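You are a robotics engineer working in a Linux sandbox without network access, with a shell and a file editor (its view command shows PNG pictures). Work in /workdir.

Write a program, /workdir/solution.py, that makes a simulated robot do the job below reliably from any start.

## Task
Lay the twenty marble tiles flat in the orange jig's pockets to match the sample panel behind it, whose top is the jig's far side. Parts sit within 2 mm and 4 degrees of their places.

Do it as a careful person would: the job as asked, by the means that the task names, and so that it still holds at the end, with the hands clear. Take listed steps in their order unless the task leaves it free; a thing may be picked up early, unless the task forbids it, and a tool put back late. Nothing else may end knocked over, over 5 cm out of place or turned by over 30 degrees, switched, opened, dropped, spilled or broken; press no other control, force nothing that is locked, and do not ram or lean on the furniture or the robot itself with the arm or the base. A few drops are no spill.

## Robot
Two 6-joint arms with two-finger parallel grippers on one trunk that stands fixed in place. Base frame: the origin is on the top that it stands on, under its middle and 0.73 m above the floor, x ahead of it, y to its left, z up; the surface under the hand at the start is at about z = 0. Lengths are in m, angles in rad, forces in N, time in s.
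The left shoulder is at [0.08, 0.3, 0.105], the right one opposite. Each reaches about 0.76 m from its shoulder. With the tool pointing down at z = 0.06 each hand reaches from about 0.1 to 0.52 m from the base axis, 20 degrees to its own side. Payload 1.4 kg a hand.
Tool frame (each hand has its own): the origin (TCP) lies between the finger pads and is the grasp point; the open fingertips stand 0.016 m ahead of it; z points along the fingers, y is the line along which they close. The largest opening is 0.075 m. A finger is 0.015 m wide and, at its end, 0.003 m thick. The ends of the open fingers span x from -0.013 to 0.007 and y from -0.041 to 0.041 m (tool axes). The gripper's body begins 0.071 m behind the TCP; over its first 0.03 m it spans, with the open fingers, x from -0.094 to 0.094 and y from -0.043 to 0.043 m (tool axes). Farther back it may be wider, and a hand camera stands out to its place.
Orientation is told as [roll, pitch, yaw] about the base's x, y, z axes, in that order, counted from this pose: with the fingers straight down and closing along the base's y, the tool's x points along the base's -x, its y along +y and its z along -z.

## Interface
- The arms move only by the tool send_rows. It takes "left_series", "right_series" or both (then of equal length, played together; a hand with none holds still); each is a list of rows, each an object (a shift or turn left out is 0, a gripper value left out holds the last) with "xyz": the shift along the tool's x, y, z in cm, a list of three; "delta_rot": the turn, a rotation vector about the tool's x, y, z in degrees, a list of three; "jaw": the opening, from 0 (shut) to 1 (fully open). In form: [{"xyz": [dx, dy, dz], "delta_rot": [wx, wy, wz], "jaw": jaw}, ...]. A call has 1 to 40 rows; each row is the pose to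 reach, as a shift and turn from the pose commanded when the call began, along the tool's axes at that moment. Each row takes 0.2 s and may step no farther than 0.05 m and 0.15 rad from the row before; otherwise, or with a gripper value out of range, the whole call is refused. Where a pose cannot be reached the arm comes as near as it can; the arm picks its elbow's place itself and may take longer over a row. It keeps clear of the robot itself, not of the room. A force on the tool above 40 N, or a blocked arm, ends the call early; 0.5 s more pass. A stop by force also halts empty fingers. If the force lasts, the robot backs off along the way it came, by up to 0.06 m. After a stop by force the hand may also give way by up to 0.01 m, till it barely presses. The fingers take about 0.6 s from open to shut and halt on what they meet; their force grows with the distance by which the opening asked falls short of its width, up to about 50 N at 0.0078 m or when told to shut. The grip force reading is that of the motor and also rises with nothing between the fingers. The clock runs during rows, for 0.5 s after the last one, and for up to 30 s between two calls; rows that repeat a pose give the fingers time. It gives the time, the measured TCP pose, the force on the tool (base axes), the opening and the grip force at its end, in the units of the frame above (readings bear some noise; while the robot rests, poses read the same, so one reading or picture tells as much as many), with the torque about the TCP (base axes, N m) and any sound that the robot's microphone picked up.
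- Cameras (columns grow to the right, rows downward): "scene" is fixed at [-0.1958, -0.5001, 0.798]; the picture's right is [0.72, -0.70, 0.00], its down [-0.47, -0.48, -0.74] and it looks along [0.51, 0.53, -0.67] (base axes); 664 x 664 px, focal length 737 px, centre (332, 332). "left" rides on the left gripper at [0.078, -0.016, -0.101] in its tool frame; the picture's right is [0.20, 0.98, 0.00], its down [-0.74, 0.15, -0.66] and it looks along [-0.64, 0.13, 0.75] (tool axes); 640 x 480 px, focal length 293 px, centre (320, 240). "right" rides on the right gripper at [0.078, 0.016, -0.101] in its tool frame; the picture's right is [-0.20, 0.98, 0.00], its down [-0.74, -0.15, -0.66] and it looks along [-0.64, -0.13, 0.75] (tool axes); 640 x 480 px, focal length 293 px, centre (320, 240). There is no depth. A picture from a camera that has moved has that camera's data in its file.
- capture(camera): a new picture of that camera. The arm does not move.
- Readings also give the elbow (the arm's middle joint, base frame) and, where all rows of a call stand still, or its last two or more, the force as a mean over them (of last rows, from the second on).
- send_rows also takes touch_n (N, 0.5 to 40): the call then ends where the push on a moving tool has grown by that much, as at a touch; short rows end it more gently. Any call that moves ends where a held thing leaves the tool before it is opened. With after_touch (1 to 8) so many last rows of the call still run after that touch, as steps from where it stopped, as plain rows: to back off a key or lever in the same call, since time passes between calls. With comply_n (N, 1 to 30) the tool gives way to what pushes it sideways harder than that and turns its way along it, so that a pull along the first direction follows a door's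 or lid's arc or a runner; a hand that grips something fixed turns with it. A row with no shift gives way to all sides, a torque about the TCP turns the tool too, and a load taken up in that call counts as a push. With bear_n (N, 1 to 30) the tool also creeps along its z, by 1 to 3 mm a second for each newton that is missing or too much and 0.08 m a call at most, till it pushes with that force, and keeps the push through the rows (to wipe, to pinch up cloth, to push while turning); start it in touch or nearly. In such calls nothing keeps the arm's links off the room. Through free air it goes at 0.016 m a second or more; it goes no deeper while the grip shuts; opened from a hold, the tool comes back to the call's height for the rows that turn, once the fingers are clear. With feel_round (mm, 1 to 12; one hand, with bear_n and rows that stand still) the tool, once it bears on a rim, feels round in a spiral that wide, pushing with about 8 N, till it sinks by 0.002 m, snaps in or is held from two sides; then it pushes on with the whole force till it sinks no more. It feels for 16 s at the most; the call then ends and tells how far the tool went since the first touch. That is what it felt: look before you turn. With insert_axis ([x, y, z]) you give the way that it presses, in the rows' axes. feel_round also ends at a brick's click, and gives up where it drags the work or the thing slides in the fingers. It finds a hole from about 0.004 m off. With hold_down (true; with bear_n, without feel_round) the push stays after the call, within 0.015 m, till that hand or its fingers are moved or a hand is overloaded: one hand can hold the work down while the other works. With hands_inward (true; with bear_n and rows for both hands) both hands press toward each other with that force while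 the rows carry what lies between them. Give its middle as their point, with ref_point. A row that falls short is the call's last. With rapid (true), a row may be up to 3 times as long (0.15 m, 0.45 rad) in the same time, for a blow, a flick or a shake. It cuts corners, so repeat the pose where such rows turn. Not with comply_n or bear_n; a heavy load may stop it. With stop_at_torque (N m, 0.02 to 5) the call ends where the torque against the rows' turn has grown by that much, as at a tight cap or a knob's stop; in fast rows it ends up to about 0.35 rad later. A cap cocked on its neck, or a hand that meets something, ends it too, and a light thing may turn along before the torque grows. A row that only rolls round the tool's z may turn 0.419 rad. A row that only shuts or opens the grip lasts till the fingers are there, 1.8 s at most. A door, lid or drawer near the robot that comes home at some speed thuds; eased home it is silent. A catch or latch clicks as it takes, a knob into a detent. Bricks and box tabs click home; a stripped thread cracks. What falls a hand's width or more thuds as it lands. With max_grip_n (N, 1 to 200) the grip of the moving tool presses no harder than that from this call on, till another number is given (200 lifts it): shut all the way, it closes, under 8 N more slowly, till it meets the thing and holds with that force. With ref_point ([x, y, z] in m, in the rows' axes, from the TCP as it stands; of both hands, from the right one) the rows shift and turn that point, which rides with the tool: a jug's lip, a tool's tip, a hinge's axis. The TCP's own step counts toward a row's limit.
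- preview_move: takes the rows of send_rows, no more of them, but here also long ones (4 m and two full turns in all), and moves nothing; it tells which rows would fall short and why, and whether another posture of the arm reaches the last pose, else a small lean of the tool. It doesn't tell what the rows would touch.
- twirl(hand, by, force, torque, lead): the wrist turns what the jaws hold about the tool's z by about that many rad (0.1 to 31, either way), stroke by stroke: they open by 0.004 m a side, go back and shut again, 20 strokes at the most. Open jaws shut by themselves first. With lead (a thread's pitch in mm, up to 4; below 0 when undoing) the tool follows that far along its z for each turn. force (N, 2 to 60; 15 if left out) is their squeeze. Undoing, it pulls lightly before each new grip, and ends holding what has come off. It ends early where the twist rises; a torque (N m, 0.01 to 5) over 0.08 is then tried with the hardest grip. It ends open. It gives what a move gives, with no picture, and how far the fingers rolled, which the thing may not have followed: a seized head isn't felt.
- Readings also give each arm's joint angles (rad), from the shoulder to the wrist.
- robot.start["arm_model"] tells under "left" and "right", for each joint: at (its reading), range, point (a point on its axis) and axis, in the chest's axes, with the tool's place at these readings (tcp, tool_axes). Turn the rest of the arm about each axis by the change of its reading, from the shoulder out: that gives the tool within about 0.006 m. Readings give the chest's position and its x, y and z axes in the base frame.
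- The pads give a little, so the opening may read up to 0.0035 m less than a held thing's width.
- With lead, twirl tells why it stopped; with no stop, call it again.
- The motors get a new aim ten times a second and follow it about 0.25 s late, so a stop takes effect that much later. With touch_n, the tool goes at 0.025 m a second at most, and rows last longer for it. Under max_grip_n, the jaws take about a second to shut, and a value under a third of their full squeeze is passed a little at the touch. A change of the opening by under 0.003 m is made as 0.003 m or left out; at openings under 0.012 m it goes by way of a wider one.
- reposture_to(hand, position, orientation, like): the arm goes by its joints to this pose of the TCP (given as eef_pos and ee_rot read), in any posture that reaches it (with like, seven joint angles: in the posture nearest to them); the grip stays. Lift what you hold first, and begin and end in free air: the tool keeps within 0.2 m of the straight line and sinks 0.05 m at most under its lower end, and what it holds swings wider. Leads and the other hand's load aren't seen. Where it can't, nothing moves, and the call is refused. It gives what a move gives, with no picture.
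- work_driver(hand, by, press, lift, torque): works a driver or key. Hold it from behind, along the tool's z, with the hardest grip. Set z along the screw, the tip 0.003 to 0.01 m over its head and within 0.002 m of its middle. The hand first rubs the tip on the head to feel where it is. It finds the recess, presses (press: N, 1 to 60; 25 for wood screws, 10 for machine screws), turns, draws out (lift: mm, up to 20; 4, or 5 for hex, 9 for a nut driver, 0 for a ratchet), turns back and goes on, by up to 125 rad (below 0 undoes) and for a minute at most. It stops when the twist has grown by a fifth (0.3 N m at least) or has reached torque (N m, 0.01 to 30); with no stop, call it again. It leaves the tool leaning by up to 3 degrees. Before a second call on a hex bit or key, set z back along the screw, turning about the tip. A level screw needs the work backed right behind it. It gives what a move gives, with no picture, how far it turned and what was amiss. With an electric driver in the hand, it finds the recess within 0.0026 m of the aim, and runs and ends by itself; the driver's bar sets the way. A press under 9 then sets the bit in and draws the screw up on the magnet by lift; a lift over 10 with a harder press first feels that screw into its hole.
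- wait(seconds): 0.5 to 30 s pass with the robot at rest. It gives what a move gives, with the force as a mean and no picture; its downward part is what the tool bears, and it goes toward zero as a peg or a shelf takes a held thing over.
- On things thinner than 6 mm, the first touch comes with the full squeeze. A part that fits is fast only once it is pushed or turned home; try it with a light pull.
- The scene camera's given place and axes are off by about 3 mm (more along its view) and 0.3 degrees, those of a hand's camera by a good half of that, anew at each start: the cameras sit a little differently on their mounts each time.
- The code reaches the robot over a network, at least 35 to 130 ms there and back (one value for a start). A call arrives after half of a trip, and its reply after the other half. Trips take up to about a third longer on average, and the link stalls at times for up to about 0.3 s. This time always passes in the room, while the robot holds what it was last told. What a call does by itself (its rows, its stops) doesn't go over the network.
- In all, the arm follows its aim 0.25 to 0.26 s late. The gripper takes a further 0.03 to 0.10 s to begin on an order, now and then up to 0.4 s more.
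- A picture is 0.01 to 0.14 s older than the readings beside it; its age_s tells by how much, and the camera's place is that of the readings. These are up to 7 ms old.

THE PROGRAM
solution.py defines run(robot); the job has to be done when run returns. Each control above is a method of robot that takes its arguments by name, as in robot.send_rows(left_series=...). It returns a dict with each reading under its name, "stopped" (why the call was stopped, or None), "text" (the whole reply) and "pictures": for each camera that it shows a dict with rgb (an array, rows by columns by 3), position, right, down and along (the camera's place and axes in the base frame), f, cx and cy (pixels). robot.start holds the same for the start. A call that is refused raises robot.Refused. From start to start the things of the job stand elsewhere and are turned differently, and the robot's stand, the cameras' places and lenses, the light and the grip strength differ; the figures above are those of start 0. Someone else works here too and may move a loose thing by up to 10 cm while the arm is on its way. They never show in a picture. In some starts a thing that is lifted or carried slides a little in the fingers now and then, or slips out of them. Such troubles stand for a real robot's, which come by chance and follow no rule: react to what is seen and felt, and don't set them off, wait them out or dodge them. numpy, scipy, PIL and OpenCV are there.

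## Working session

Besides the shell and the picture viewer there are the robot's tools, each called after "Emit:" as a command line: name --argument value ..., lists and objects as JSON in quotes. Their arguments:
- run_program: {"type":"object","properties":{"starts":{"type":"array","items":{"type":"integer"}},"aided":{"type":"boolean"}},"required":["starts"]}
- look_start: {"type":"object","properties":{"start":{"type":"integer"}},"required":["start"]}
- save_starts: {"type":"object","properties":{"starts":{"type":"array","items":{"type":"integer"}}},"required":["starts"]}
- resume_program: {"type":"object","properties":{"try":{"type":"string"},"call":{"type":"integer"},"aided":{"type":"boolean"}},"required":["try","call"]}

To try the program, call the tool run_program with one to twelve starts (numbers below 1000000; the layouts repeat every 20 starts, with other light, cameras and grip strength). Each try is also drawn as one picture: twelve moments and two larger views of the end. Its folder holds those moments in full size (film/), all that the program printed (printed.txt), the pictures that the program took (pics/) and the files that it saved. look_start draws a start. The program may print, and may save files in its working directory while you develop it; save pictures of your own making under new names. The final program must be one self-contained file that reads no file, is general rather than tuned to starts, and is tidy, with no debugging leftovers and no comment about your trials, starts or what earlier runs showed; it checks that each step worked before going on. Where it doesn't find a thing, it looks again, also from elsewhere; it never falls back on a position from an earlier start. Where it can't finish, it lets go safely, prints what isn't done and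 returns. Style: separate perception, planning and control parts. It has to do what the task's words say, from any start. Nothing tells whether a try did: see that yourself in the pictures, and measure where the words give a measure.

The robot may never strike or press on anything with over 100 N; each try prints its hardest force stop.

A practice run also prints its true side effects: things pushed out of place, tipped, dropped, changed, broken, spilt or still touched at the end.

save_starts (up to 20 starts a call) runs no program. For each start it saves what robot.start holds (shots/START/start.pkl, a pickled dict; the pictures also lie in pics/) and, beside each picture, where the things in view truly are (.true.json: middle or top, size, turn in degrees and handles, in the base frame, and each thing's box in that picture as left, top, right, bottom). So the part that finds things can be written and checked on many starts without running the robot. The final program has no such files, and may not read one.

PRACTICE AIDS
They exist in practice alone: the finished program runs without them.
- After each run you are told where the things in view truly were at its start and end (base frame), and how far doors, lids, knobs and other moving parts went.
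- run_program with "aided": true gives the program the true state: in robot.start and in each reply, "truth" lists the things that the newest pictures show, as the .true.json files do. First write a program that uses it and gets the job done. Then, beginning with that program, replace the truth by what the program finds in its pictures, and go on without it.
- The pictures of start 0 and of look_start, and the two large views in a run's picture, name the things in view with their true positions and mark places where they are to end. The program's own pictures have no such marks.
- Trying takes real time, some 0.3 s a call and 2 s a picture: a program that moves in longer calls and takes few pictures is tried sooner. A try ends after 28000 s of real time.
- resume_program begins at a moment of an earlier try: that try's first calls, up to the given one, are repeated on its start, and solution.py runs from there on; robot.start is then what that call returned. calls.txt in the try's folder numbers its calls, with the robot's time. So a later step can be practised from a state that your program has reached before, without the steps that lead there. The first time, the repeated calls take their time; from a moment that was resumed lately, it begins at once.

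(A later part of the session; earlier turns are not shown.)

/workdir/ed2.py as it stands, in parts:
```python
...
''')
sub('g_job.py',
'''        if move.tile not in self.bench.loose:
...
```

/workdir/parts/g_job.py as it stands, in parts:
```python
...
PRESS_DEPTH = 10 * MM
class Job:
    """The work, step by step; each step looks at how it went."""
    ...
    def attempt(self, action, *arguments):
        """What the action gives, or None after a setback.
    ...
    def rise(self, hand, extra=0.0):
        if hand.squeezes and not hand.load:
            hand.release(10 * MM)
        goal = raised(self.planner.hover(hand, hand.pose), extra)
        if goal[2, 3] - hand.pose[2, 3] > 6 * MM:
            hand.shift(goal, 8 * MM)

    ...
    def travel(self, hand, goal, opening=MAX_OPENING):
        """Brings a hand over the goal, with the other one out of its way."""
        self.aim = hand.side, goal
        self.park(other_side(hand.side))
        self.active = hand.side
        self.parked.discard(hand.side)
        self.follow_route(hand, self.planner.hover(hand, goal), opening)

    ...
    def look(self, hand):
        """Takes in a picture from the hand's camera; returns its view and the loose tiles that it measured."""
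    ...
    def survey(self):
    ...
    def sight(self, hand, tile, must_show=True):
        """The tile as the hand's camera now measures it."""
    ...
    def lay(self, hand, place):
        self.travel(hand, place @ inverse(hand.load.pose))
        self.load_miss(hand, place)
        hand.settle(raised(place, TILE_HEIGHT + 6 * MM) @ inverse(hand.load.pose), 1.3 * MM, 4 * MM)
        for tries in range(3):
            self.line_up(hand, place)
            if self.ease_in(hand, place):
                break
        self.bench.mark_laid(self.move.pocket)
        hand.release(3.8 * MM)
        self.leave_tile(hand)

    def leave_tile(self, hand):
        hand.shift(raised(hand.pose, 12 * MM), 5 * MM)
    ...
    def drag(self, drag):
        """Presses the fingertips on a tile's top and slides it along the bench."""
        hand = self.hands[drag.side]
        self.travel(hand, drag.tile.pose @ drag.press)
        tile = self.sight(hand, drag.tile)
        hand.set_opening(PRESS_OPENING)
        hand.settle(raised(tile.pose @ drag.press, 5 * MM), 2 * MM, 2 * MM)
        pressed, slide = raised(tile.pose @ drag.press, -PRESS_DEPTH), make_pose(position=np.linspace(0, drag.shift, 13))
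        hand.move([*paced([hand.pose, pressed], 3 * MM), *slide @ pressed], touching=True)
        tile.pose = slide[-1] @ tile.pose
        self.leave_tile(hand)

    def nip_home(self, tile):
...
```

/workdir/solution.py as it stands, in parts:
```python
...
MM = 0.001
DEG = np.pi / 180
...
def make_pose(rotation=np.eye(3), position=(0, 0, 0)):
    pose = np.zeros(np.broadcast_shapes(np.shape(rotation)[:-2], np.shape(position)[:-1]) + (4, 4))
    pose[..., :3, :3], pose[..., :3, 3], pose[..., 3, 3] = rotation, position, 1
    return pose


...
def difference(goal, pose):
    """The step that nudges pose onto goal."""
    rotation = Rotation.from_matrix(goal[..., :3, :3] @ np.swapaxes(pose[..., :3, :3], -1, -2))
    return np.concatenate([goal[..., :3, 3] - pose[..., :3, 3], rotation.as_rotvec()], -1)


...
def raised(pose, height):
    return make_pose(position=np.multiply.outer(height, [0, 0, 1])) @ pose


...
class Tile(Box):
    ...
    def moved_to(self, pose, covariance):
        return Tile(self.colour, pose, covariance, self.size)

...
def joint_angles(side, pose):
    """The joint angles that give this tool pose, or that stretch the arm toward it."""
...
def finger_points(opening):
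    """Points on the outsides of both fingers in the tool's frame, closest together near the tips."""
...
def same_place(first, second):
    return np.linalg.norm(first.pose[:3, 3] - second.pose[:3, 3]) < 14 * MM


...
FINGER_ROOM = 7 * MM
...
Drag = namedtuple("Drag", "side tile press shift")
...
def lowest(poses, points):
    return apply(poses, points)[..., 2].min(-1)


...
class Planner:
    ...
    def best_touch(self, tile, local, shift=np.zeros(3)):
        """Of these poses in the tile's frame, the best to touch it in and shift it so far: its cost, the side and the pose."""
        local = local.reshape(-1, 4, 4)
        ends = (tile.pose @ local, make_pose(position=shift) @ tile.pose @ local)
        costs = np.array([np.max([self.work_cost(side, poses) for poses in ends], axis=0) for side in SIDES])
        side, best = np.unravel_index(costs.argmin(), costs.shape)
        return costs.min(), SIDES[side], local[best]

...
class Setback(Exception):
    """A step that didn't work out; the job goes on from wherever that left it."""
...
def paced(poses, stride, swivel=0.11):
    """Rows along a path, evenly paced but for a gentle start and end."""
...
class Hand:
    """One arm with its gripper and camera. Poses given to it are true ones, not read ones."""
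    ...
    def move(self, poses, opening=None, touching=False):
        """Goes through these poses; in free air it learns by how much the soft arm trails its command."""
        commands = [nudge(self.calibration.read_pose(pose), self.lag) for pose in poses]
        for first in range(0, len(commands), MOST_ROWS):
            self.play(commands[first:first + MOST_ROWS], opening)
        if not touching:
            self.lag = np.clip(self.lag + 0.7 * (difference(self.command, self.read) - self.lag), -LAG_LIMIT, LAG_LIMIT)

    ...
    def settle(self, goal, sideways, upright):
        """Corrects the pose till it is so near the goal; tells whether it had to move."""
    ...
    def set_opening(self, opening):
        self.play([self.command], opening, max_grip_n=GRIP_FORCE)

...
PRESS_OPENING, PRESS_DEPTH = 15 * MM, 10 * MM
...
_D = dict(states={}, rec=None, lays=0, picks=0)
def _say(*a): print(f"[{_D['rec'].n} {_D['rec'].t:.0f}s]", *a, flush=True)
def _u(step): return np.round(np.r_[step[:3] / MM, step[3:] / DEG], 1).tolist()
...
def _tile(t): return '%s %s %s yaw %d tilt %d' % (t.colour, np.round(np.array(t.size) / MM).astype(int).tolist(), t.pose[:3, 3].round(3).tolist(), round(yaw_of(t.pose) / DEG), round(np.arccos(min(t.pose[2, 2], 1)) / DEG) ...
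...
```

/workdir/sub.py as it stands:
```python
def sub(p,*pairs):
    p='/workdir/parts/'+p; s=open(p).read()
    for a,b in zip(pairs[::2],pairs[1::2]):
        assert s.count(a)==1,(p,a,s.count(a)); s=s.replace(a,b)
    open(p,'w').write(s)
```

```bash
cd /workdir && cat parts/b_psearch.py parts/b_qjig.py parts/c_calib.py
```

```text
# ---- Weighing many poses at once -----------------------------------------------------

STRETCH = 9 * MM
CHANCE_EDGE = 0.3


@functools.lru_cache
def probes(size):
    """For a box: short stretches of its edges with the two faces that meet there, and spots on its faces with theirs."""
    half, unit = np.array(size) / 2, np.eye(3)
    ticks = [(np.arange(count) + 0.5) / count * 2 - 1 for count in np.round(2 * half / STRETCH)]
    stretches, meeting, spots, normals = [], [], [], []
    for a, b, c in ((0, 1, 2), (1, 2, 0), (2, 0, 1)):
        for first, second, tick in itertools.product((-unit[b], unit[b]), (-unit[c], unit[c]), ticks[a]):
            stretches.append(first + second + np.outer(tick + np.linspace(-0.7, 0.7, 4) / len(ticks[a]), unit[a]))
            meeting.append([first, second])
        for normal, u, v in itertools.product((-unit[a], unit[a]), ticks[b], ticks[c]):
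            spots.append(normal + u * unit[b] + v * unit[c])
            normals.append(normal)
    return np.array(stretches) * (half - BEVEL), np.array(meeting), np.array(spots) * half, np.array(normals)


def edge_strength(view, pixels):
    """How plainly an edge runs along each of these rows of pixels, up to about one; also their lengths."""
    along = pixels[:, -1] - pixels[:, 0]
    length = np.linalg.norm(along, axis=1) + 1e-6
    across, down = (sample(image, pixels).mean(1) for image in view.slopes)
    return np.linalg.norm(across * along[:, 1:] - down * along[:, :1], axis=1) / length, length


def evidence(view, tile, poses, others):
    """How much the picture's edges and colours speak for each of these poses of the tile; zero is neutral.

    Also gives what a perfect match of the parts that show would have scored.
    """
    stretches, meeting, spots, normals = probes(tile.size)
    eyes = apply(inverse(poses), view.eye)
    others = [other for other in others if other.distance(poses[::len(poses) // 40 + 1, :3, 3]).min() < 0.06]

    facing = (np.einsum("gfk,nk->ngf", meeting, eyes) > np.abs(meeting) @ tile.half).any(-1)
    owner, index = np.nonzero(facing)
    points = apply(poses[owner], stretches[index])
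    pixels = view.project(points)
    strength, length = edge_strength(view, pixels)
    weight = np.minimum(length / 9, 1) * view.is_clear(pixels).all(1) * ~hidden_by(view, points.mean(1), others)
    score, most = (np.bincount(owner, weight * (value - CHANCE_EDGE), len(poses)) for value in (strength, 1))

    slant = (eyes @ normals.T - np.abs(normals) @ tile.half) / np.linalg.norm(eyes, axis=1, keepdims=True)
    owner, index = np.nonzero(slant > 0.1)
    points = apply(poses[owner], spots[index][:, None])[:, 0]
    weight = 0.3 * slant[owner, index] * view.shows(points, others)
    likeness = sample(view.colours[tile.colour], view.project(points))
    return score + np.bincount(owner, weight * (2 * likeness - 1), len(poses)), most + np.bincount(owner, weight, len(poses))


def best_pose(merit, poses, covariance, rounds=4):
    """The pose of greatest merit, sought in ever smaller random steps from the best of these poses."""
    rng = np.random.default_rng(0)
    merits = merit(poses)
    for scale in 0.6 ** np.arange(rounds):
        leaders = poses[np.argsort(-merits)[:20]]
        steps = rng.multivariate_normal(np.zeros(6), covariance * scale ** 2, (15, len(leaders)))
        poses = np.concatenate([leaders, nudge(leaders, steps).reshape(-1, 4, 4)])
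        merits = merit(poses)
    return poses[merits.argmax()], merits.max()


def poses_round(pose, covariance, count):
    steps = np.random.default_rng(0).multivariate_normal(np.zeros(6), covariance, count)
    return nudge(pose, np.r_[np.zeros((1, 6)), steps])


RELIEF_STEP, RELIEF_SIZE = 0.5 * MM, 721


def resting_poses(size, jig, tiles, places):
    """How a box of this size comes to lie on the bench, the jig and these tiles, when let down at each (x, y, yaw)."""
    middle = places[:, :2].mean(0)

    def cells(points):
        return np.round((points[..., :2] - middle) / RELIEF_STEP + RELIEF_SIZE // 2).astype(np.int32)

    relief = np.zeros((RELIEF_SIZE, RELIEF_SIZE), np.float32)
    cv2.fillConvexPoly(relief, cells(apply(jig, np.insert(PLATE, 2, 0, axis=1))), FLOOR)
    for ends in apply(jig, RIBS.reshape(-1, 3)).reshape(-1, 2, 3):
        cv2.line(relief, *map(tuple, cells(ends).tolist()), RIB_TOP, 1, cv2.LINE_4)
    for tile in sorted(tiles, key=lambda tile: tile.pose[2, 3]):
        cv2.fillConvexPoly(relief, cv2.convexHull(cells(tile.corners())), tile.corners()[:, 2].max())

    corners = np.array([(1, 1), (-1, 1), (-1, -1), (1, -1), (1, 1)]) * size[:2] / 2
    rim = np.concatenate([np.linspace(a, b, int(np.linalg.norm(b - a) / (0.8 * RELIEF_STEP))) for a, b in zip(corners, corners[1:])])
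    level = make_pose(turn_z(places[:, 2]), np.insert(places[:, :2], 2, 0, axis=1))
    under = np.clip(cells(apply(level, np.insert(rim, 2, 0, axis=1))), 0, RELIEF_SIZE - 1)
    runs = len(rim) // 5
    heights = relief[under[..., 1], under[..., 0]][:, :5 * runs].reshape(-1, runs, 5).max(2)
    rim = np.float32(rim[2:5 * runs:5])

    slopes = np.zeros((len(places), 2), np.float32)
    steps = np.float32(list(itertools.product((0, -1, 1, -2, 2), repeat=2)))
    for stride in 0.25 * 0.5 ** np.arange(6, dtype=np.float32):
        lifts = ((heights - slopes @ rim.T)[:, None] - stride * steps @ rim.T).max(2)
        slopes += stride * steps[lifts.argmin(1)]
    tilts = turn(np.c_[np.arctan(slopes[:, 1]), -np.arctan(slopes[:, 0]), np.zeros(len(slopes))])
    return level @ make_pose(tilts, lifts.min(1)[:, None] * [0, 0, 1]) @ make_pose(position=(0, 0, size[2] / 2))


@functools.lru_cache
def ways_to_lie(size):
    """Poses, from its proper one, that a tile can have in or on its pocket; also which of them are seated."""
    pocket = next(pocket for pocket in POCKETS if pocket[2:] == ((2, 1) if size == LONG else (1, 1)))
    proper = pocket_pose(np.eye(4), pocket)
    shifts, yaws = np.array([-3.5, -2.5, -1.7, -0.8, -0.4, 0, 0.4, 0.8, 1.7, 2.5, 3.5]) * MM, np.array([-6, -3, -1.2, 0, 1.2, 3, 6]) * DEG
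    places = np.array(list(itertools.product(shifts, shifts, yaws))) + [*proper[:2, 3], 0]
    poses = inverse(proper) @ resting_poses(size, np.eye(4), [], places)
    return poses, poses[:, 2, 3] < 0.5 * MM


def place_loose(view, guesses, others):
    """The tile near these guesses at it that the picture speaks for most.

    From afar, glare can make one colour look like another, so a close view has the last word on it.
    """
    tile, covariance = guesses[0], flat_spread(3 * MM, 3 * DEG)
    starts = np.concatenate([poses_round(guess.pose, covariance, 150) for guess in guesses])
    pose, _ = best_pose(lambda poses: evidence(view, tile, poses, others)[0], starts, covariance / 9, 3)
    is_close = np.linalg.norm(pose[:3, 3] - view.eye) < 0.19
    colours = [tile.colour] + [colour for colour, size in TILE_SIZES.items() if is_close and size == tile.size]
    return max((Tile(colour, pose, covariance) for colour in colours), key=lambda rival: match_of([view], rival, others))


def place_held(view, held, slide):
    """Moves a held tile to where the picture has it; its prior goes along if it has plainly slid."""
    expected, covariance = held.prior

    def surprise(poses):
        steps = difference(poses, expected)
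        return [0.5 * np.sum(steps @ np.linalg.inv(matrix) * steps, axis=-1) for matrix in (covariance, slide)]

    def merit(poses):
        stayed, slid = surprise(poses)
        return evidence(view, held, poses, [])[0] - 0.5 * np.minimum(stayed, 5 + slid)

    held.pose, _ = best_pose(merit, np.r_[poses_round(expected, covariance, 400), poses_round(expected, slide, 1200)], covariance / 2)
    stayed, slid = surprise(held.pose)
    if stayed > 5 + slid:
        held.prior = held.pose, covariance


def match_of(views, tile, others):
    """The share of a perfect match that the tile's pose gets in these views."""
    score, most = np.sum([evidence(view, tile, tile.pose[None], others) for view in views], axis=0)[:, 0]
    return score / max(most, 3)


def beyond_known(view, colour, jig, tiles):
    """A copy of the view in which the known things' edges and colours speak for nothing else.

    Where their edges show as they should, that speaks against anything lying on them.
    """
    lines, borne_out, alike = np.zeros((3, *view.clear.shape), np.float32)

    def draw(stretches):
        pixels = view.project(stretches)
        pixels = pixels[view.is_clear(pixels).all(1)]
        strengths = [edge_strength(view, pixels + shift)[0] for shift in itertools.product((-1.2, 0, 1.2), repeat=2)]
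        for ends, strength in zip(np.round(pixels[:, ::3]).astype(int).tolist(), ramp(np.max(strengths, axis=0), 0.35, 0.75)):
            cv2.line(lines, *ends, 1)
            cv2.line(borne_out, *ends, float(strength) - 0.5)

    ribs = np.linspace(RIBS[:, 0], RIBS[:, 1], 14, axis=1)[:, 1:-1]
    draw(apply(jig, ribs.reshape(-1, 4, 3)))
    for tile in sorted(tiles, key=lambda tile: -tile.distance(view.eye)):
        stretches, meeting, _, _ = probes(tile.size)
        outline = silhouette(view, tile)
        lines[outline], borne_out[outline], alike[outline] = 0, 0, tile.colour == colour
        draw(apply(tile.pose, stretches[(meeting @ apply(inverse(tile.pose), view.eye) > np.abs(meeting) @ tile.half).any(-1)]))
    rest = copy.copy(view)
    rest.slopes = [image * (1 - 0.6 * cv2.dilate(lines, np.ones((5, 5))))[..., None] for image in view.slopes]
    rest.colours = {colour: np.minimum(view.colours[colour], 1 - 0.5 * cv2.dilate(alike, np.ones((3, 3))))
                    - 10 * cv2.GaussianBlur(borne_out, (0, 0), 4)}
    return rest


def find_stray(views, colour, spot, reach, jig, others):
    """The tile of this colour near the spot, however it lies or stands, apart from the others; or None."""
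    views = [beyond_known(view, colour, jig, others) for view in views]
    ticks = np.arange(-reach, reach, 1.8 * MM)
    middles = spot[:2] + np.array([offset for offset in itertools.product(ticks, ticks) if np.hypot(*offset) < reach])
    patch = np.array(list(itertools.product((-7 * MM, 0, 7 * MM), (-7 * MM, 0, 7 * MM), [0])))
    likely = np.zeros(len(middles))
    for height in np.arange(12, 46, 4) * MM:
        pixels = [view.project(np.insert(middles, 2, height, axis=1)[:, None] + patch) for view in views]
        clear = np.array([view.is_clear(spots) for view, spots in zip(views, pixels)])
        alike = np.array([sample(view.colours[colour], spots) for view, spots in zip(views, pixels)])
        likely = np.maximum(likely, np.sum(alike * clear, axis=(0, 2)) / np.maximum(clear.sum((0, 2)), 12))
    middles = middles[np.argsort(-likely)[:min(np.sum(likely > 0.4), 500)]]
    if len(middles) == 0:
        return None
    length, width, thickness = TILE_SIZES[colour]
    found = []
    for size in {(length, width, thickness), (length, thickness, width), (width, thickness, length)}:
        tile = Tile(colour, np.eye(4), None, size)

        def merit(poses):
            return sum(evidence(view, tile, poses, others)[0] for view in views)

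        starts = []
        for yaw in np.arange(0, tile.symmetry, 5 * DEG):
            poses = resting_poses(size, jig, others, np.insert(middles, 2, yaw, axis=1))
            starts.append(poses[np.argsort(-merit(poses))[:10]])
        pose, score = best_pose(merit, np.concatenate(starts), spread(*[1.2 * MM] * 3, 3 * DEG, 3 * DEG, 2 * DEG), 6)
        found.append((score, tile.moved_to(pose, None)))
    tile = max(found, key=lambda entry: entry[0])[1]
    tile.match = match_of(views, tile, others)
    return tile


def match_jig(view, middle=(0.35, 0.0), reach=0.4, yaws=tuple(np.arange(-45, 45, 3) * DEG)):
    """The jig's pose within reach of middle that best explains the orange plate and its ribs, or None."""
    step, size = 2 * MM, 171
    orange = cv2.morphologyEx(view.colours["orange"], cv2.MORPH_CLOSE, np.ones((5, 5))) * view.clear
    grey = np.clip(view.rgb[..., 1], 0, 255).astype(np.uint8)
    ridges = cv2.GaussianBlur(ramp(view.rgb[..., 1] - cv2.medianBlur(grey, 7), 2, 14) * orange, (0, 0), 1.2)
    span = size + 2 * int(reach / step)
    orange, wood = (plan_view(view, image, middle, FLOOR, span, step) for image in (orange, view.colours["wood"] * view.clear))
    ridges = cv2.GaussianBlur(plan_view(view, ridges, middle, RIB_TOP, span, step), (0, 0), 0.8)
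    best = None, 0.0
    for yaw in yaws:
        flat = turn_z(yaw)[:2, :2]
        plate = drawn(PLATE @ flat.T, size, step)
        ring = cv2.dilate(plate, np.ones((17, 17))) - plate
        ribs = np.zeros((size, size), np.uint8)
        cv2.polylines(ribs, list(np.round(((RIBS[..., :2] @ flat.T)[..., ::-1] / step + size // 2) * 16).astype(np.int32)),
                      False, 255, 1, cv2.LINE_AA, 4)
        ribs = np.float32(ribs / ribs.sum()) - plate / plate.sum()
        score = (cv2.matchTemplate(orange, (plate - 2 * ring) / plate.sum(), cv2.TM_CCORR)
                 - cv2.matchTemplate(wood, plate / plate.sum(), cv2.TM_CCORR) + 2 * cv2.matchTemplate(ridges, ribs, cv2.TM_CCORR))
        at = np.unravel_index(score.argmax(), score.shape)
        if score[at] > best[1]:
            best = make_pose(turn_z(yaw), [*(middle + (np.array(at) - len(score) // 2) * step), 0]), score[at]
    return best[0]


def find_jig(view):
    """The jig's pose from a camera whose own pose is trusted, or None; also the share of its ribs that showed."""
    jig = match_jig(view)
    if jig is None:
        return None, 0
    trial = copy.copy(view)
    slopes = carried_step(jig[:3, 3], view.eye)
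    trial.prior = view.pose, slopes @ flat_spread(4 * MM, 2 * DEG) @ slopes.T
    fit(trial, (4, 3, 2, 1.5), jig)
    jig = view.pose @ inverse(trial.pose) @ jig
    return make_pose(turn_z(yaw_of(jig)), [*jig[:2, 3], 0]), trial.support * (trial.seen > 20)


def cells_of(pocket):
    row, column, rows, columns = pocket
    return np.array([(c + 0.5, r + 0.5) for r in range(row, row + rows) for c in range(column, column + columns)])


def read_panel(view, jig):
    """Each pocket's colour on the sample panel, or None where the panel doesn't show plainly.

    The four small tiles fix the panel's grid in the picture; every cell is then read at several points.
    """
    colours = view.colours
    warm = np.maximum(np.maximum(colours["red"], colours["orange"]), colours["yellow"]) * view.clear
    _, _, stats, centres = cv2.connectedComponentsWithStats(cv2.morphologyEx((warm > 0.5).astype(np.uint8), cv2.MORPH_CLOSE, np.ones((3, 3))))
    behind = apply(inverse(jig), view.on_plane(centres, TILE_HEIGHT))[:, 0] > PLATE[:, 0].max() + 0.03
    spots = centres[behind & (stats[:, cv2.CC_STAT_AREA] > 40) & (stats[:, cv2.CC_STAT_AREA] < 5000)][:16]
    squares = np.float32([cells_of(pocket)[0] for pocket in POCKETS if pocket[2:] == (1, 1)])
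    probes = np.array([[0, 0], [0.25, 0.25], [0.25, -0.25], [-0.25, 0.25], [-0.25, -0.25]])
    upright = make_pose(position=apply(jig, [0.25, 0, 0.1])) @ make_pose(jig[:3, :3])
    best = None, 0.55
    for chosen in itertools.combinations(spots, 4):
        eye = apply(inverse(upright), view.eye)
        rays = np.c_[(np.array(chosen) - view.centre) / view.focal, np.ones(4)] @ (upright[:3, :3].T @ view.pose[:3, :3]).T
        hits = eye - rays * eye[0] / np.maximum(rays[:, :1], 1e-3)
        order = sorted(range(4), key=lambda k: -hits[k, 2])
        order = sorted(order[:2], key=lambda k: -hits[k, 1]) + sorted(order[2:], key=lambda k: -hits[k, 1])
        mapping = cv2.getPerspectiveTransform(squares, np.float32(chosen)[order])
        pattern, worst = [], 1.0
        for pocket in POCKETS:
            pixels = cv2.perspectiveTransform((cells_of(pocket)[:, None] + probes).reshape(1, -1, 2), mapping)[0]
            shares = {name: sample(colours[name] * view.clear, pixels).mean() for name in ("green", "white", "yellow")}
            if pocket[2:] == (1, 1):
                shares = {"yellow": shares["yellow"], "red": sample(warm, pixels).mean() - shares["yellow"]}
            else:
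                del shares["yellow"]
            pattern.append(max(shares, key=shares.get))
            worst = min(worst, shares[pattern[-1]])
            if worst < best[1]:
                break
        else:
            best = dict(zip(POCKETS, pattern)), worst
    return best


def align_with_jig(view, jig):
    """Moves a camera whose pose is only roughly known to where the jig's ribs fit; False if they never do."""
    expected, covariance = view.prior
    starts = np.random.default_rng(0).multivariate_normal(np.zeros(6), covariance / 2, 15)
    for step in [np.zeros(6), *starts]:
        view.pose = nudge(expected, step)
        found = match_jig(view, jig[:2, 3], 0.07, yaw_of(jig) + np.arange(-9, 10, 3) * DEG)
        if found is not None:
            view.pose = jig @ inverse(found) @ view.pose
            fit(view, (14, 10, 6, 3, 1.5), jig)
            if view.support > 0.8 and view.seen > 80:
                return True
    view.pose, view.covariance = view.prior
    return False

# ---- Where the hands truly are -------------------------------------------------------

class Calibration:
    """A Kalman filter for the error between a hand's read pose and its true one.

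    The state holds the joints' offsets, their sag under gravity, offsets of the arm's base and of the
    tool, the play of the first joint, and a local remainder that fades as the arm moves on.
    """

    BASE, LOCAL = slice(10, 12), slice(-6, None)
    LOCAL_SPREAD = spread(1.2 * MM, 1.2 * MM, 1.0 * MM, 0.2 * DEG, 0.2 * DEG, 0.2 * DEG)
    STEP_SPREAD = spread(0.25 * MM, 0.25 * MM, 0.2 * MM, 0.06 * DEG, 0.06 * DEG, 0.06 * DEG)
    PLAY = 0.0022

    def __init__(self, side, read):
        self.side, self.read, self.slack = side, read, 0.0
        self.covariance = spread(*[1.5 * DEG] * 6, 0.04, 0.04, 0.08, 0.08, 3 * MM, 3 * MM, 2 * MM, 0.3 * DEG, 0.3 * DEG, 0.3 * DEG,
                                 *[1.5 * MM] * 3, *[0.5 * DEG] * 3, 0.5, *np.sqrt(np.diag(self.LOCAL_SPREAD)))
        self.state = np.zeros(len(self.covariance))
        self.state[-7] = 1.0

    def slopes(self, read, slack):
        points, axes, _ = joint_axes(self.side, joint_angles(self.side, read))
        joints = np.c_[np.cross(axes, read[:3, 3] - points), axes].T
        weight = apply(read, WRIST_IN_TOOL * [0.6, 0, 0.6])
        torques = np.sum(axes * np.cross(weight - points, [0, 0, -1]), axis=1)
        return np.c_[joints, (joints * torques)[:, 1:5], carried_step(ARM_BASES[self.side], read[:3, 3]),
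                     np.kron(np.eye(2), read[:3, :3]), joints[:, 0] * slack, np.eye(6)]

    def slack_at(self, read):
        swung = joint_angles(self.side, read)[0] - joint_angles(self.side, self.read)[0]
        return np.clip(self.slack - swung, -self.PLAY, self.PLAY)

    def fading(self, read):
        step = difference(read, self.read)
        return np.exp(-np.linalg.norm(step[:3]) / 0.25 - np.linalg.norm(step[3:]) / 2.0)

    def error_at(self, read):
        state = self.state.copy()
        state[self.LOCAL] *= self.fading(read)
        return self.slopes(read, self.slack_at(read)) @ state

    def true_pose(self, read):
        return nudge(read, self.error_at(read))

    def read_pose(self, true):
        """The pose that will be read when the hand truly stands at this one."""
        read = true
        for _ in range(4):
            read = nudge(true, -self.error_at(read))
        return read

    def joint_offsets(self):
        """About how much larger the joints' angles for a true pose are than their readings will be."""
        angles = np.array([joint_angles(self.side, self.read)[0], 0.6, 1.5, 1.1, 0, 0])
        return joint_angles(self.side, self.true_pose(joint_axes(self.side, angles)[2])) - angles

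    def doubt_base(self, shift):
        """Allows for a jig, and so a whole world, that may be so far from where it seemed."""
        self.covariance[self.BASE, self.BASE] += spread(shift, shift)

    @property
    def base_shift(self):
        return self.state[self.BASE].copy()

    def shift_world(self, shift):
        self.state[self.BASE] += shift

    def follow(self, read):
        """Takes note that the hand has moved."""
        keep = np.ones(len(self.state))
        keep[self.LOCAL] = self.fading(read)
        self.state *= keep
        self.covariance *= np.outer(keep, keep)
        self.covariance[self.LOCAL, self.LOCAL] += (1 - keep[-1] ** 2) * self.LOCAL_SPREAD + self.STEP_SPREAD
        self.slack, self.read = self.slack_at(read), read

    def expect(self, mount):
        """The camera's likely pose, its covariance and how it depends on the state."""
        tool = self.true_pose(self.read)
        camera = tool @ mount
        slopes = carried_step(tool[:3, 3], camera[:3, 3]) @ self.slopes(self.read, self.slack)
        return camera, slopes @ self.covariance @ slopes.T, slopes

    def learn(self, mount, view):
        """Takes over the camera pose that a fit has drawn from the expected one and a picture."""
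        camera, covariance, slopes = self.expect(mount)
        gain = self.covariance @ slopes.T @ np.linalg.inv(covariance)
        for _ in range(3):
            self.state += gain @ difference(view.pose, self.true_pose(self.read) @ mount)
        self.covariance -= gain @ (covariance - view.covariance) @ gain.T
        self.covariance = (self.covariance + self.covariance.T) / 2
```

```bash
cd /workdir && python - <<'EOF'
from sub import sub
sub('g_job.py','''        self.travel(hand, drag.tile.pose @ drag.press)
        tile = self.sight(hand, drag.tile)
        hand.set_opening(PRESS_OPENING)
        hand.settle(raised(tile.pose @ drag.press, 5 * MM), 2 * MM, 2 * MM)
        pressed, slide = raised(tile.pose @ drag.press, -PRESS_DEPTH), make_pose(position=np.linspace(0, drag.shift, 13))
        hand.move([*paced([hand.pose, pressed], 3 * MM), *slide @ pressed], touching=True)
        tile.pose = slide[-1] @ tile.pose
        self.leave_tile(hand)
''','''        self.travel(hand, drag.tile.pose @ drag.press, PRESS_OPENING + 2 * FINGER_ROOM)
        tile = self.sight(hand, drag.tile, must_show=False)
        hand.set_opening(PRESS_OPENING)
        hand.settle(raised(tile.pose @ drag.press, 5 * MM), 2 * MM, 2 * MM)
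        pressed, slide = raised(tile.pose @ drag.press, -PRESS_DEPTH), make_pose(position=np.linspace(0, drag.shift, 13))
        hand.move([*paced([hand.pose, pressed], 3 * MM), *slide @ pressed], touching=True)
        self.bench.loose[self.bench.loose.index(tile)] = tile.moved_to(slide[-1] @ tile.pose, None)
        self.rise(hand, 10 * MM)
        hand.set_opening(PRESS_OPENING + 2 * FINGER_ROOM)
        if any(same_place(seen, tile) for seen in self.look(hand)[1]):
            raise Setback(f"a {tile.colour} tile didn't slide")
''',
'''        self.leave_tile(hand)

    def leave_tile''','''        self.leave_tile(hand)

    def leave_tile''')
EOF
cat > v/dragtest.py <<'EOF'

_presses = presses
_T = dict(lo=0, hi=99)
def presses(tile):
    p = _presses(tile); t = np.arccos(np.clip(-p[:, 2, 2], -1, 1)) / DEG
    return p[(t > _T['lo']) & (t < _T['hi'])]
def _work(j):
    j.survey(); pl = j.planner
    def near(xy): return min(j.bench.loose, key=lambda t: np.linalg.norm(t.xy - xy))
    print([_tile(t) for t in j.bench.loose])
    for xy, shift, lo, hi in [((0.679, 0.236), (0.03, 0, 0), 47, 99), ((0.70, 0.236), (-0.06, 0, 0), 57, 99), ((0.64, 0.236), (-0.06, 0, 0), 52, 57),
                              ((0.6, -0.125), (-0.06, 0, 0), 47, 52), ((0.54, -0.125), (0.06, 0, 0), 42, 47), ((0.6, -0.125), (-0.06, 0, 0), 27, 32),
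                              ((0.108, -0.167), (0.06, 0, 0), 47, 99), ((0.168, -0.167), (-0.05, 0, 0), 37, 47), ((0.514, -0.193), (-0.04, -0.04, 0), 57, 99)]:
        _T.update(lo=lo, hi=hi); t = near(np.array(xy)); shift = np.array(shift, float)
        cost, side, press = pl.best_touch(presses(t), t.pose, make_pose(position=shift) @ t.pose)
        _say('TEST', _tile(t), shift, lo, hi, cost, side, (joint_angles(side, t.pose @ press)).round(2))
        if np.isfinite(cost):
            j.attempt(j.drag, Drag(side, t, press, shift))
            _say('  NOW', _tile(near(t.xy + shift[:2])), 'want', (t.xy + shift[:2]).round(3).tolist())
Job.work = _work
_play = Hand.play
def _play2(h, commands, *a, **k):
    _play(h, commands, *a, **k)
    _say('      play', len(commands), 'tipz %.1f' % (lowest(h.pose, finger_points(h.opening)) / MM), 'lag', _u(difference(h.command, h.read)), _D['rec'].log[-1][2][h.side + '_ft_force'])
Hand.play = _play2
EOF
cat parts/[a-z]_*.py v/dragtest.py > solution.py; python -c "import solution"
```

```text
(no output)
```

Emit:
run_program --starts '[6]' --aided true

```text
start 6: the program ran to its end; ended at 219 s after 96 calls; force stops 0; side effects: none; picture: runs/018_start6/film.png
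truly, at the start (base frame, m): white marble tile middle [0.216, -0.086, 0.008], turned -62.0 degrees; white marble tile middle [0.364, -0.219, 0.008], turned -90.0 degrees; green marble tile middle [0.311, 0.315, 0.008], turned -98.0 degrees; green marble tile middle [0.308, -0.224, 0.008], turned -91.0 degrees; red marble square middle [0.679, 0.236, 0.008], turned -167.0 degrees; white marble tile middle [0.218, 0.18, 0.008], turned -115.0 degrees; yellow marble square middle [0.6, -0.125, 0.008], turned 164.0 degrees; green marble tile middle [0.369, 0.337, 0.008], turned -83.0 degrees; white marble tile middle [0.108, -0.167, 0.008], turned 132.0 degrees; green marble tile middle [0.192, 0.3, 0.008], turned -76.0 degrees; green marble tile middle [0.366, 0.262, 0.008], turned -85.0 degrees; green marble tile middle [0.363, -0.125, 0.008], turned -92.0 degrees; white marble tile middle [0.3, -0.122, 0.008], turned -112.0 degrees; white marble tile middle [0.514, -0.193, 0.008], turned -77.0 degrees; yellow marble square middle [0.495, 0.334, 0.008], turned 0.0 degrees; green marble tile middle [0.29, 0.221, 0.008], turned -93.0 degrees
truly, at the end (base frame, m): white marble tile middle [0.364, -0.219, 0.008], turned -90.0 degrees; green marble tile middle [0.311, 0.315, 0.008], turned -98.0 degrees; green marble tile middle [0.308, -0.224, 0.008], turned -91.0 degrees; white marble tile middle [0.218, 0.18, 0.008], turned -115.0 degrees; yellow marble square middle [0.554, -0.125, 0.008], turned 167.0 degrees; green marble tile middle [0.369, 0.337, 0.008], turned -83.0 degrees; green marble tile middle [0.192, 0.3, 0.008], turned -76.0 degrees; green marble tile middle [0.366, 0.262, 0.008], turned -85.0 degrees; green marble tile middle [0.363, -0.125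, 0.008], turned -92.0 degrees; white marble tile middle [0.288, -0.123, 0.008], turned -113.0 degrees; white marble tile middle [0.513, -0.196, 0.008], turned -77.0 degrees; yellow marble square middle [0.448, 0.334, 0.008], turned -1.0 degrees; green marble tile middle [0.29, 0.221, 0.008], turned -93.0 degrees; red marble square middle [0.489, 0.092, 0.008], turned -88.0 degrees; white marble tile middle [0.45, -0.134, 0.008], turned -74.0 degrees; green marble tile middle [0.475, 0.206, 0.008], turned -53.0 degrees
T white [57, 27, 15] [0.513, -0.189, 0.008] yaw 103 tilt 0 [-0.04 -0.04  0.  ] 57 99 13.46922834336291 left [-0.74  0.91  1.38 -0.19 -0.07  1.53]
[87 195s] DRAG left white [57, 27, 15] [0.513, -0.189, 0.008] yaw 103 tilt 0 [-0.04 -0.04  0.  ] tilt 60
[88 200s]       play 18 tipz 64.3 lag [-0.2, 0.5, -5.0, -0.0, 0.3, -0.2] [2.4, -1.7, -0.4]
[89 200s]    look inn [0.0, 0.0, -0.9, -0.0, -0.1, 0.0] jig 0/0.00 meas 2 loose 19 
[90 202s]       play 1 tipz 67.2 lag [0.1, 0.7, -3.3, -0.0, 0.3, -0.2] [-0.4, 0.4, -1.2]
[91 204s]       play 9 tipz 20.2 lag [-0.6, -0.0, -2.4, 0.2, 0.2, -0.3] [-2.6, 1.5, 0.4]
[92 209s]       play 20 tipz 4.8 lag [-1.5, -0.6, -1.8, -0.1, 0.1, 0.1] [-1.1, 1.5, 0.3]
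[93 212s]       play 11 tipz 64.2 lag [1.1, 0.5, 6.6, -0.4, -0.4, -0.0] [-2.4, 2.2, -1.2]
[94 213s]       play 1 tipz 58.3 lag [-0.2, -0.1, 6.0, -0.5, -0.2, -0.1] [0.1, 0.5, -0.7]
[95 213s]    look inn [0.1, 0.1, 0.1, -0.0, -0.0, 0.0] jig 0/0.00 meas 0 loose 18 
[95 213s]   NOW white [57, 27, 15] [0.454, -0.13, 0.008] yaw 106 tilt 0 want [0.473, -0.229]
[96 219s]       play 26 tipz 117.6 lag [-0.1, 0.1, 0.6, -0.3, 0.0, -0.1] [-0.4, -2.1, -1.4]
Not done: no white tile lies flat in the pocket at row 1, column 1
Not done: no white tile lies flat in the pocket at row 1, column 2
Not done: no white tile lies flat in the pocket at row 2, column 3
Not done: no white tile lies flat in the pocket at row 3, column 1
Not done: no red tile lies flat in the pocket at row 2, column 2
Not done: no green tile lies flat in the pocket at row 1, column 4
Not done: no green tile lies flat in the pocket at row 1, column 5
Not done: no green tile lies flat in the pocket at row 2, column 6
Not done: no green tile lies flat in the pocket at row 3, column 4
Not done: no yellow tile lies flat in the pocket at row 2, column 5
Not done: no green tile lies flat in the pocket at row 4, column 1
Not done: no green tile lies flat in the pocket at row 4, column 2
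Not done: no green tile lies flat in the pocket at row 5, column 3
Not done: no green tile lies flat in the pocket at row 6, column 1
Not done: no yellow tile lies flat in the pocket at row 5, column 2
Not done: no white tile lies flat in the pocket at row 4, column 4
Not done: no white tile lies flat in the pocket at row 4, column 5
Not done: no white tile lies flat in the pocket at row 5, column 6
Not done: no white tile lies flat in the pocket at row 6, column 4
Not done: no red tile lies flat in the pocket at row 5, column 5
[96 219s] END cpu 22
```

```bash
cd /workdir && sed -n '/SURVEYED/,$p' runs/018_start6/printed.txt | grep -v "Not done" | cut -c1-220 | tail -n +3
```

```text
[15 35s] TEST green [57, 27, 15] [0.522, 0.211, 0.008] yaw 127 tilt 0 [0.03 0.   0.  ] 47 99 8.645313136614762 left [-0.36  0.36  2.    0.21  0.7   1.83]
[15 35s] DRAG left green [57, 27, 15] [0.522, 0.211, 0.008] yaw 127 tilt 0 [0.03 0.   0.  ] tilt 50
[16 44s]       play 1 tipz 113.9 lag [-0.4, 2.3, 0.2, 0.3, -0.1, 0.0] [0.9, -0.3, -0.3]
[17 47s]       play 13 tipz 53.9 lag [1.0, 2.6, -2.4, 0.2, -0.1, 0.2] [-0.4, 0.3, 0.5]
[18 47s]    look inn [-0.6, -0.0, 4.5, -1.6, -1.0, -0.0] jig 0/0.00 meas 2 loose 18 
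[19 49s]       play 1 tipz 58.9 lag [0.9, -0.4, -0.5, -0.1, -0.1, 0.0] [1.2, -0.4, -0.2]
[20 51s]       play 8 tipz 20.8 lag [-0.1, 0.5, -2.5, 0.2, 0.3, 0.0] [-0.3, 0.1, 0.0]
[21 56s]       play 21 tipz 9.3 lag [-1.6, -0.3, -6.4, -0.1, 1.2, -0.2] [-1.1, -0.1, 0.7]
[22 59s]       play 10 tipz 61.0 lag [0.5, 0.2, 4.1, -0.3, -0.6, 0.0] [-0.1, -0.3, -0.3]
[23 60s]       play 1 tipz 56.5 lag [0.4, -0.2, 4.0, -0.4, -0.7, 0.0] [0.7, 0.7, -0.9]
[24 60s]    look inn [0.1, 0.4, 0.1, -0.2, 0.1, 0.0] jig 0/0.00 meas 2 loose 18 
[24 60s] SETBACK a green tile didn't slide
Setback: a green tile didn't slide
[24 60s]   NOW green [57, 27, 15] [0.523, 0.214, 0.007] yaw 128 tilt 0 want [0.552, 0.211]
[24 60s] TEST green [57, 27, 15] [0.523, 0.214, 0.007] yaw 128 tilt 0 [-0.06  0.    0.  ] 57 99 13.473229488098529 left [ 0.14  1.02  1.    1.13 -1.05 -0.02]
[24 60s] DRAG left green [57, 27, 15] [0.523, 0.214, 0.007] yaw 128 tilt 0 [-0.06  0.    0.  ] tilt 60
[25 66s]       play 22 tipz 60.9 lag [-0.3, 0.3, -1.7, -0.4, 0.3, -0.0] [1.5, 0.1, -0.3]
[26 66s]    look inn [-1.4, 3.2, 0.5, -1.0, -0.2, 0.2] jig 0/0.00 meas 2 loose 18 
[27 68s]       play 1 tipz 67.7 lag [0.3, 0.6, -1.1, -0.0, 0.1, 0.2] [-1.3, -1.1, 0.4]
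[28 70s]       play 9 tipz 22.2 lag [-0.4, -0.6, -3.3, 0.2, 0.4, -0.2] [-1.4, -0.5, 0.5]
[29 71s]       play 1 tipz 17.7 lag [-0.0, -0.7, -0.8, 0.1, 0.1, 0.0] [4.5, 1.7, -0.3]
[30 76s]       play 20 tipz 14.1 lag [-5.9, 3.4, -10.8, 1.9, 1.3, -0.3] [1.2, -0.7, 2.2]
[31 78s]       play 10 tipz 68.6 lag [0.4, 0.7, 2.9, 0.2, -0.4, -0.0] [0.5, -0.1, -0.4]
[32 79s]       play 1 tipz 64.0 lag [-0.0, 0.5, 2.2, 0.2, -0.2, -0.0] [0.0, -0.3, 0.2]
[33 79s]    look inn [2.1, -3.7, -0.0, -0.2, -0.2, -0.4] jig 42/1.00 meas 2 loose 18 
[33 79s]   NOW green [57, 27, 15] [0.463, 0.218, 0.007] yaw 127 tilt 0 want [0.463, 0.214]
[33 79s] TEST yellow [27, 27, 15] [0.498, 0.337, 0.007] yaw 90 tilt 0 [-0.06  0.    0.  ] 52 57 10.631810683599202 left [ 0.39  0.51  1.81  0.32 -0.86  0.1 ]
[33 79s] DRAG left yellow [27, 27, 15] [0.498, 0.337, 0.007] yaw 90 tilt 0 [-0.06  0.    0.  ] tilt 55
[34 82s]       play 8 tipz 53.0 lag [-0.3, 0.9, 2.2, 0.1, 0.0, 0.2] [-0.5, 0.5, 0.3]
[35 82s]    look inn [0.4, 0.4, 2.3, -0.1, 0.6, -0.1] jig 0/0.00 meas 1 loose 18 
[36 84s]       play 1 tipz 58.4 lag [0.4, 0.3, 2.0, 0.1, -0.2, 0.0] [1.3, 0.4, 0.6]
[37 86s]       play 8 tipz 24.3 lag [-0.8, -0.4, -3.0, -0.3, 0.2, -0.3] [-0.4, -0.2, 0.6]
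[38 87s]       play 1 tipz 19.8 lag [-0.3, -0.2, -2.0, -0.4, 0.1, -0.4] [0.1, 0.0, -0.2]
[39 92s]       play 21 tipz 15.2 lag [-11.2, -0.2, -12.3, 0.3, 3.5, 0.5] [2.4, 0.4, 1.7]
[40 94s]       play 9 tipz 63.6 lag [0.1, 0.5, 2.4, 0.1, -0.3, -0.1] [-0.3, -0.3, -0.1]
[41 95s]       play 1 tipz 60.2 lag [-0.4, 0.2, 1.5, -0.0, -0.2, -0.0] [2.0, 0.2, 0.0]
[42 95s]    look inn [0.2, 0.6, 1.3, -0.3, 0.4, -0.1] jig 0/0.00 meas 2 loose 18 
[42 95s]   NOW yellow [27, 27, 15] [0.449, 0.338, 0.007] yaw 89 tilt 0 want [0.438, 0.337]
[42 95s] TEST yellow [27, 27, 15] [0.603, -0.124, 0.008] yaw 72 tilt 0 [-0.06  0.    0.  ] 47 52 8.663679740007534 right [ 0.33  0.6   1.69  0.01 -0.28 -1.3 ]
[42 95s] DRAG right yellow [27, 27, 15] [0.603, -0.124, 0.008] yaw 72 tilt 0 [-0.06  0.    0.  ] tilt 50
[43 99s]       play 12 tipz 115.0 lag [-1.0, 0.2, 0.3, 0.0, 0.1, 0.1] [1.1, 1.0, 0.2]
[44 105s]       play 27 tipz 55.1 lag [-0.7, 0.1, -2.8, -0.1, 0.4, 0.1] [0.5, -0.6, -0.4]
[45 105s]    look inn [-0.8, 1.7, 5.0, 0.6, 0.5, 0.5] jig 0/0.00 meas 2 loose 18 
[46 107s]       play 1 tipz 61.0 lag [0.8, -0.2, -0.3, -0.0, 0.1, -0.2] [0.6, -0.2, 0.3]
[47 109s]       play 8 tipz 22.3 lag [-0.2, -0.7, -3.9, -0.3, 0.4, -0.1] [1.6, 0.4, -0.7]
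[48 114s]       play 21 tipz -0.5 lag [0.4, 0.9, 2.5, 0.1, -0.4, -0.1] [1.1, 0.6, -1.1]
[49 117s]       play 11 tipz 59.1 lag [1.0, 0.1, 4.5, 0.0, -0.3, -0.1] [0.3, 0.6, -0.4]
[50 118s]       play 1 tipz 56.5 lag [0.9, 0.2, 2.2, -0.0, -0.2, -0.0] [2.6, 1.0, -0.4]
[51 118s]    look inn [-1.4, 0.5, 2.1, 0.2, -0.3, 0.2] jig 0/0.00 meas 2 loose 18 
[51 118s] SETBACK a yellow tile didn't slide
Setback: a yellow tile didn't slide
[51 118s]   NOW yellow [27, 27, 15] [0.595, -0.121, 0.008] yaw 73 tilt 0 want [0.543, -0.124]
[51 118s] TEST yellow [27, 27, 15] [0.595, -0.121, 0.008] yaw 73 tilt 0 [0.06 0.   0.  ] 42 47 7.142694774253254 right [ 0.26  0.67  1.46  0.23  0.16 -0.36]
[51 118s] DRAG right yellow [27, 27, 15] [0.595, -0.121, 0.008] yaw 73 tilt 0 [0.06 0.   0.  ] tilt 45
[52 121s]       play 11 tipz 49.6 lag [0.4, -1.1, -2.3, -0.1, 0.2, 0.1] [-1.4, -0.1, -0.6]
[53 121s]    look inn [-0.1, -0.1, 1.1, 0.1, 0.1, 0.1] jig 0/0.00 meas 1 loose 18 
[54 123s]       play 1 tipz 52.1 lag [0.4, -1.1, -1.7, -0.0, 0.1, 0.0] [0.9, 0.5, 0.3]
[55 125s]       play 7 tipz 22.9 lag [0.1, -0.1, -3.7, -0.3, 0.1, 0.0] [-0.5, 0.8, 0.5]
[56 126s]       play 1 tipz 20.6 lag [-0.3, 0.4, -3.3, -0.1, 0.1, -0.2] [-3.1, -1.2, 0.6]
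[57 131s]       play 21 tipz 4.5 lag [1.5, -1.6, -2.4, -0.1, 0.4, -0.0] [-4.2, -0.8, -0.8]
[58 133s]       play 9 tipz 50.5 lag [0.4, 0.6, 4.1, 0.0, -0.5, 0.0] [1.0, 0.0, -0.2]
[59 134s]       play 1 tipz 48.4 lag [-0.2, 0.5, 3.5, -0.0, -0.2, 0.0] [0.1, -1.6, -1.3]
[60 134s]    look inn [0.5, -0.9, -2.1, 0.4, -0.2, 0.0] jig 0/0.00 meas 1 loose 18 
[60 134s] SETBACK a yellow tile didn't slide
Setback: a yellow tile didn't slide
[60 134s]   NOW yellow [27, 27, 15] [0.594, -0.124, 0.008] yaw 76 tilt 0 want [0.655, -0.121]
[60 134s] TEST yellow [27, 27, 15] [0.594, -0.124, 0.008] yaw 76 tilt 0 [-0.06  0.    0.  ] 27 32 3.5071163258912055 right [0.33 0.87 0.99 0.76 0.11 0.71]
[60 134s] DRAG right yellow [27, 27, 15] [0.594, -0.124, 0.008] yaw 76 tilt 0 [-0.06  0.    0.  ] tilt 30
[61 140s]       play 23 tipz 44.6 lag [0.4, 2.3, 0.0, 0.1, -0.0, 0.1] [-4.3, -1.3, -0.9]
[62 140s]    look inn [0.2, -0.2, 2.2, -0.3, 0.1, 0.0] jig 0/0.00 meas 1 loose 18 
[63 142s]       play 1 tipz 50.6 lag [-1.1, 2.8, -2.5, -0.2, 0.3, 0.3] [3.6, 1.0, 1.4]
[64 144s]       play 7 tipz 24.2 lag [-0.5, 0.4, -3.5, -0.1, 0.4, 0.1] [0.3, -0.9, 0.5]
[65 144s]       play 1 tipz 19.7 lag [0.3, -0.5, -1.9, -0.0, 0.1, -0.2] [0.9, 0.0, 0.0]
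[66 149s]       play 20 tipz 15.6 lag [-13.9, -1.2, -12.8, -0.8, 3.5, 0.1] [3.2, 0.7, 1.9]
[67 151s]       play 8 tipz 48.9 lag [1.1, 0.1, 5.0, 0.3, -0.3, 0.0] [0.5, -0.3, -0.1]
[68 152s]       play 1 tipz 49.2 lag [0.4, -0.3, 2.6, 0.0, -0.3, -0.0] [-0.5, 0.1, 0.0]
[69 152s]    look inn [-0.6, 0.3, 0.9, -0.2, 0.1, 0.0] jig 0/0.00 meas 0 loose 18 
[69 152s]   NOW yellow [27, 27, 15] [0.534, -0.124, 0.007] yaw 76 tilt 0 want [0.534, -0.124]
[69 152s] TEST white [57, 27, 15] [0.268, -0.05, 0.007] yaw 88 tilt 0 [0.06 0.   0.  ] 47 99 8.638689507233398 right [0.51 0.37 1.94 0.81 0.87 0.49]
[69 152s] DRAG right white [57, 27, 15] [0.268, -0.05, 0.007] yaw 88 tilt 0 [0.06 0.   0.  ] tilt 50
[70 156s]       play 12 tipz 53.3 lag [-0.9, 1.4, 1.8, 0.0, 0.1, -0.0] [0.9, 0.1, -0.7]
[71 156s]    look inn [3.8, -1.2, -1.8, -0.1, -0.8, -0.4] jig 103/0.97 meas 1 loose 18 
[72 158s]       play 1 tipz 56.8 lag [-0.6, 2.3, 0.7, 0.1, -0.1, 0.0] [0.5, 0.8, 0.3]
[73 160s]       play 8 tipz 24.8 lag [-1.0, 0.5, -2.5, -0.2, 0.7, -0.2] [0.7, -0.6, -0.3]
[74 161s]       play 1 tipz 19.9 lag [1.4, -0.6, -0.8, -0.1, 0.2, -0.4] [-1.6, -0.3, -0.1]
[75 166s]       play 20 tipz 6.2 lag [5.6, 0.4, -1.8, 0.2, -1.3, 0.1] [-2.2, -0.9, 0.8]
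[76 168s]       play 10 tipz 64.4 lag [1.0, -0.1, 2.4, 0.2, -0.3, -0.3] [0.3, 0.2, 0.4]
[77 169s]       play 1 tipz 59.9 lag [0.1, 0.2, 1.7, -0.1, -0.2, 0.0] [1.1, 1.2, -0.6]
[78 169s]    look inn [-0.1, 0.2, 0.1, -0.0, -0.1, -0.1] jig 158/0.94 meas 0 loose 18 
[78 169s]   NOW white [57, 27, 15] [0.328, -0.05, 0.007] yaw 88 tilt 0 want [0.328, -0.05]
[78 169s] TEST white [57, 27, 15] [0.303, -0.12, 0.007] yaw 68 tilt 0 [-0.05  0.    0.  ] 37 47 5.521489456298718 left [-1.21  0.67  1.37  0.73  0.6   0.44]
[78 169s] DRAG left white [57, 27, 15] [0.303, -0.12, 0.007] yaw 68 tilt 0 [-0.05  0.    0.  ] tilt 40
[79 177s]       play 31 tipz 114.3 lag [-1.4, 0.1, 1.3, -0.0, 0.1, -0.3] [-0.4, 0.7, -0.1]
[80 182s]       play 23 tipz 46.4 lag [0.2, -1.2, -1.4, 0.2, -0.3, -0.1] [-1.4, 4.0, -0.7]
[81 182s]    look inn [3.5, 1.3, -5.2, 1.6, -0.2, -0.0] jig 152/0.96 meas 3 loose 18 
[82 185s]       play 1 tipz 41.2 lag [0.0, -0.5, 0.2, 0.1, -0.2, -0.1] [-0.5, 2.8, -0.4]
[83 187s]       play 6 tipz 19.8 lag [-1.7, -1.0, -0.4, -0.2, -0.0, -0.3] [-0.2, -0.2, -0.3]
[84 191s]       play 20 tipz 8.1 lag [-4.2, -0.2, -3.4, -0.0, 0.8, -0.4] [0.5, -2.6, 0.6]
[85 194s]       play 9 tipz 52.8 lag [-0.2, -0.4, 3.7, -0.4, -0.2, 0.1] [-0.4, 1.2, -0.1]
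[86 195s]       play 1 tipz 53.8 lag [-0.1, 0.4, 0.2, -0.2, -0.0, 0.2] [-0.5, 0.9, -0.4]
[87 195s]    look inn [-0.0, 0.6, -1.0, 0.2, -0.2, -0.1] jig 173/0.95 meas 2 loose 19 
[87 195s] SETBACK a white tile didn't slide
Setback: a white tile didn't slide
[87 195s]   NOW white [57, 27, 15] [0.253, -0.121, 0.008] yaw 68 tilt 0 want [0.253, -0.12]
[87 195s] TEST white [57, 27, 15] [0.513, -0.189, 0.008] yaw 103 tilt 0 [-0.04 -0.04  0.  ] 57 99 13.46922834336291 left [-0.74  0.91  1.38 -0.19 -0.07  1.53]
[87 195s] DRAG left white [57, 27, 15] [0.513, -0.189, 0.008] yaw 103 tilt 0 [-0.04 -0.04  0.  ] tilt 60
[88 200s]       play 18 tipz 64.3 lag [-0.2, 0.5, -5.0, -0.0, 0.3, -0.2] [2.4, -1.7, -0.4]
[89 200s]    look inn [0.0, 0.0, -0.9, -0.0, -0.1, 0.0] jig 0/0.00 meas 2 loose 19 
[90 202s]       play 1 tipz 67.2 lag [0.1, 0.7, -3.3, -0.0, 0.3, -0.2] [-0.4, 0.4, -1.2]
[91 204s]       play 9 tipz 20.2 lag [-0.6, -0.0, -2.4, 0.2, 0.2, -0.3] [-2.6, 1.5, 0.4]
[92 209s]       play 20 tipz 4.8 lag [-1.5, -0.6, -1.8, -0.1, 0.1, 0.1] [-1.1, 1.5, 0.3]
[93 212s]       play 11 tipz 64.2 lag [1.1, 0.5, 6.6, -0.4, -0.4, -0.0] [-2.4, 2.2, -1.2]
[94 213s]       play 1 tipz 58.3 lag [-0.2, -0.1, 6.0, -0.5, -0.2, -0.1] [0.1, 0.5, -0.7]
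[95 213s]    look inn [0.1, 0.1, 0.1, -0.0, -0.0, 0.0] jig 0/0.00 meas 0 loose 18 
[95 213s]   NOW white [57, 27, 15] [0.454, -0.13, 0.008] yaw 106 tilt 0 want [0.473, -0.229]
[96 219s]       play 26 tipz 117.6 lag [-0.1, 0.1, 0.6, -0.3, 0.0, -0.1] [-0.4, -2.1, -1.4]
[96 219s] END cpu 22
```

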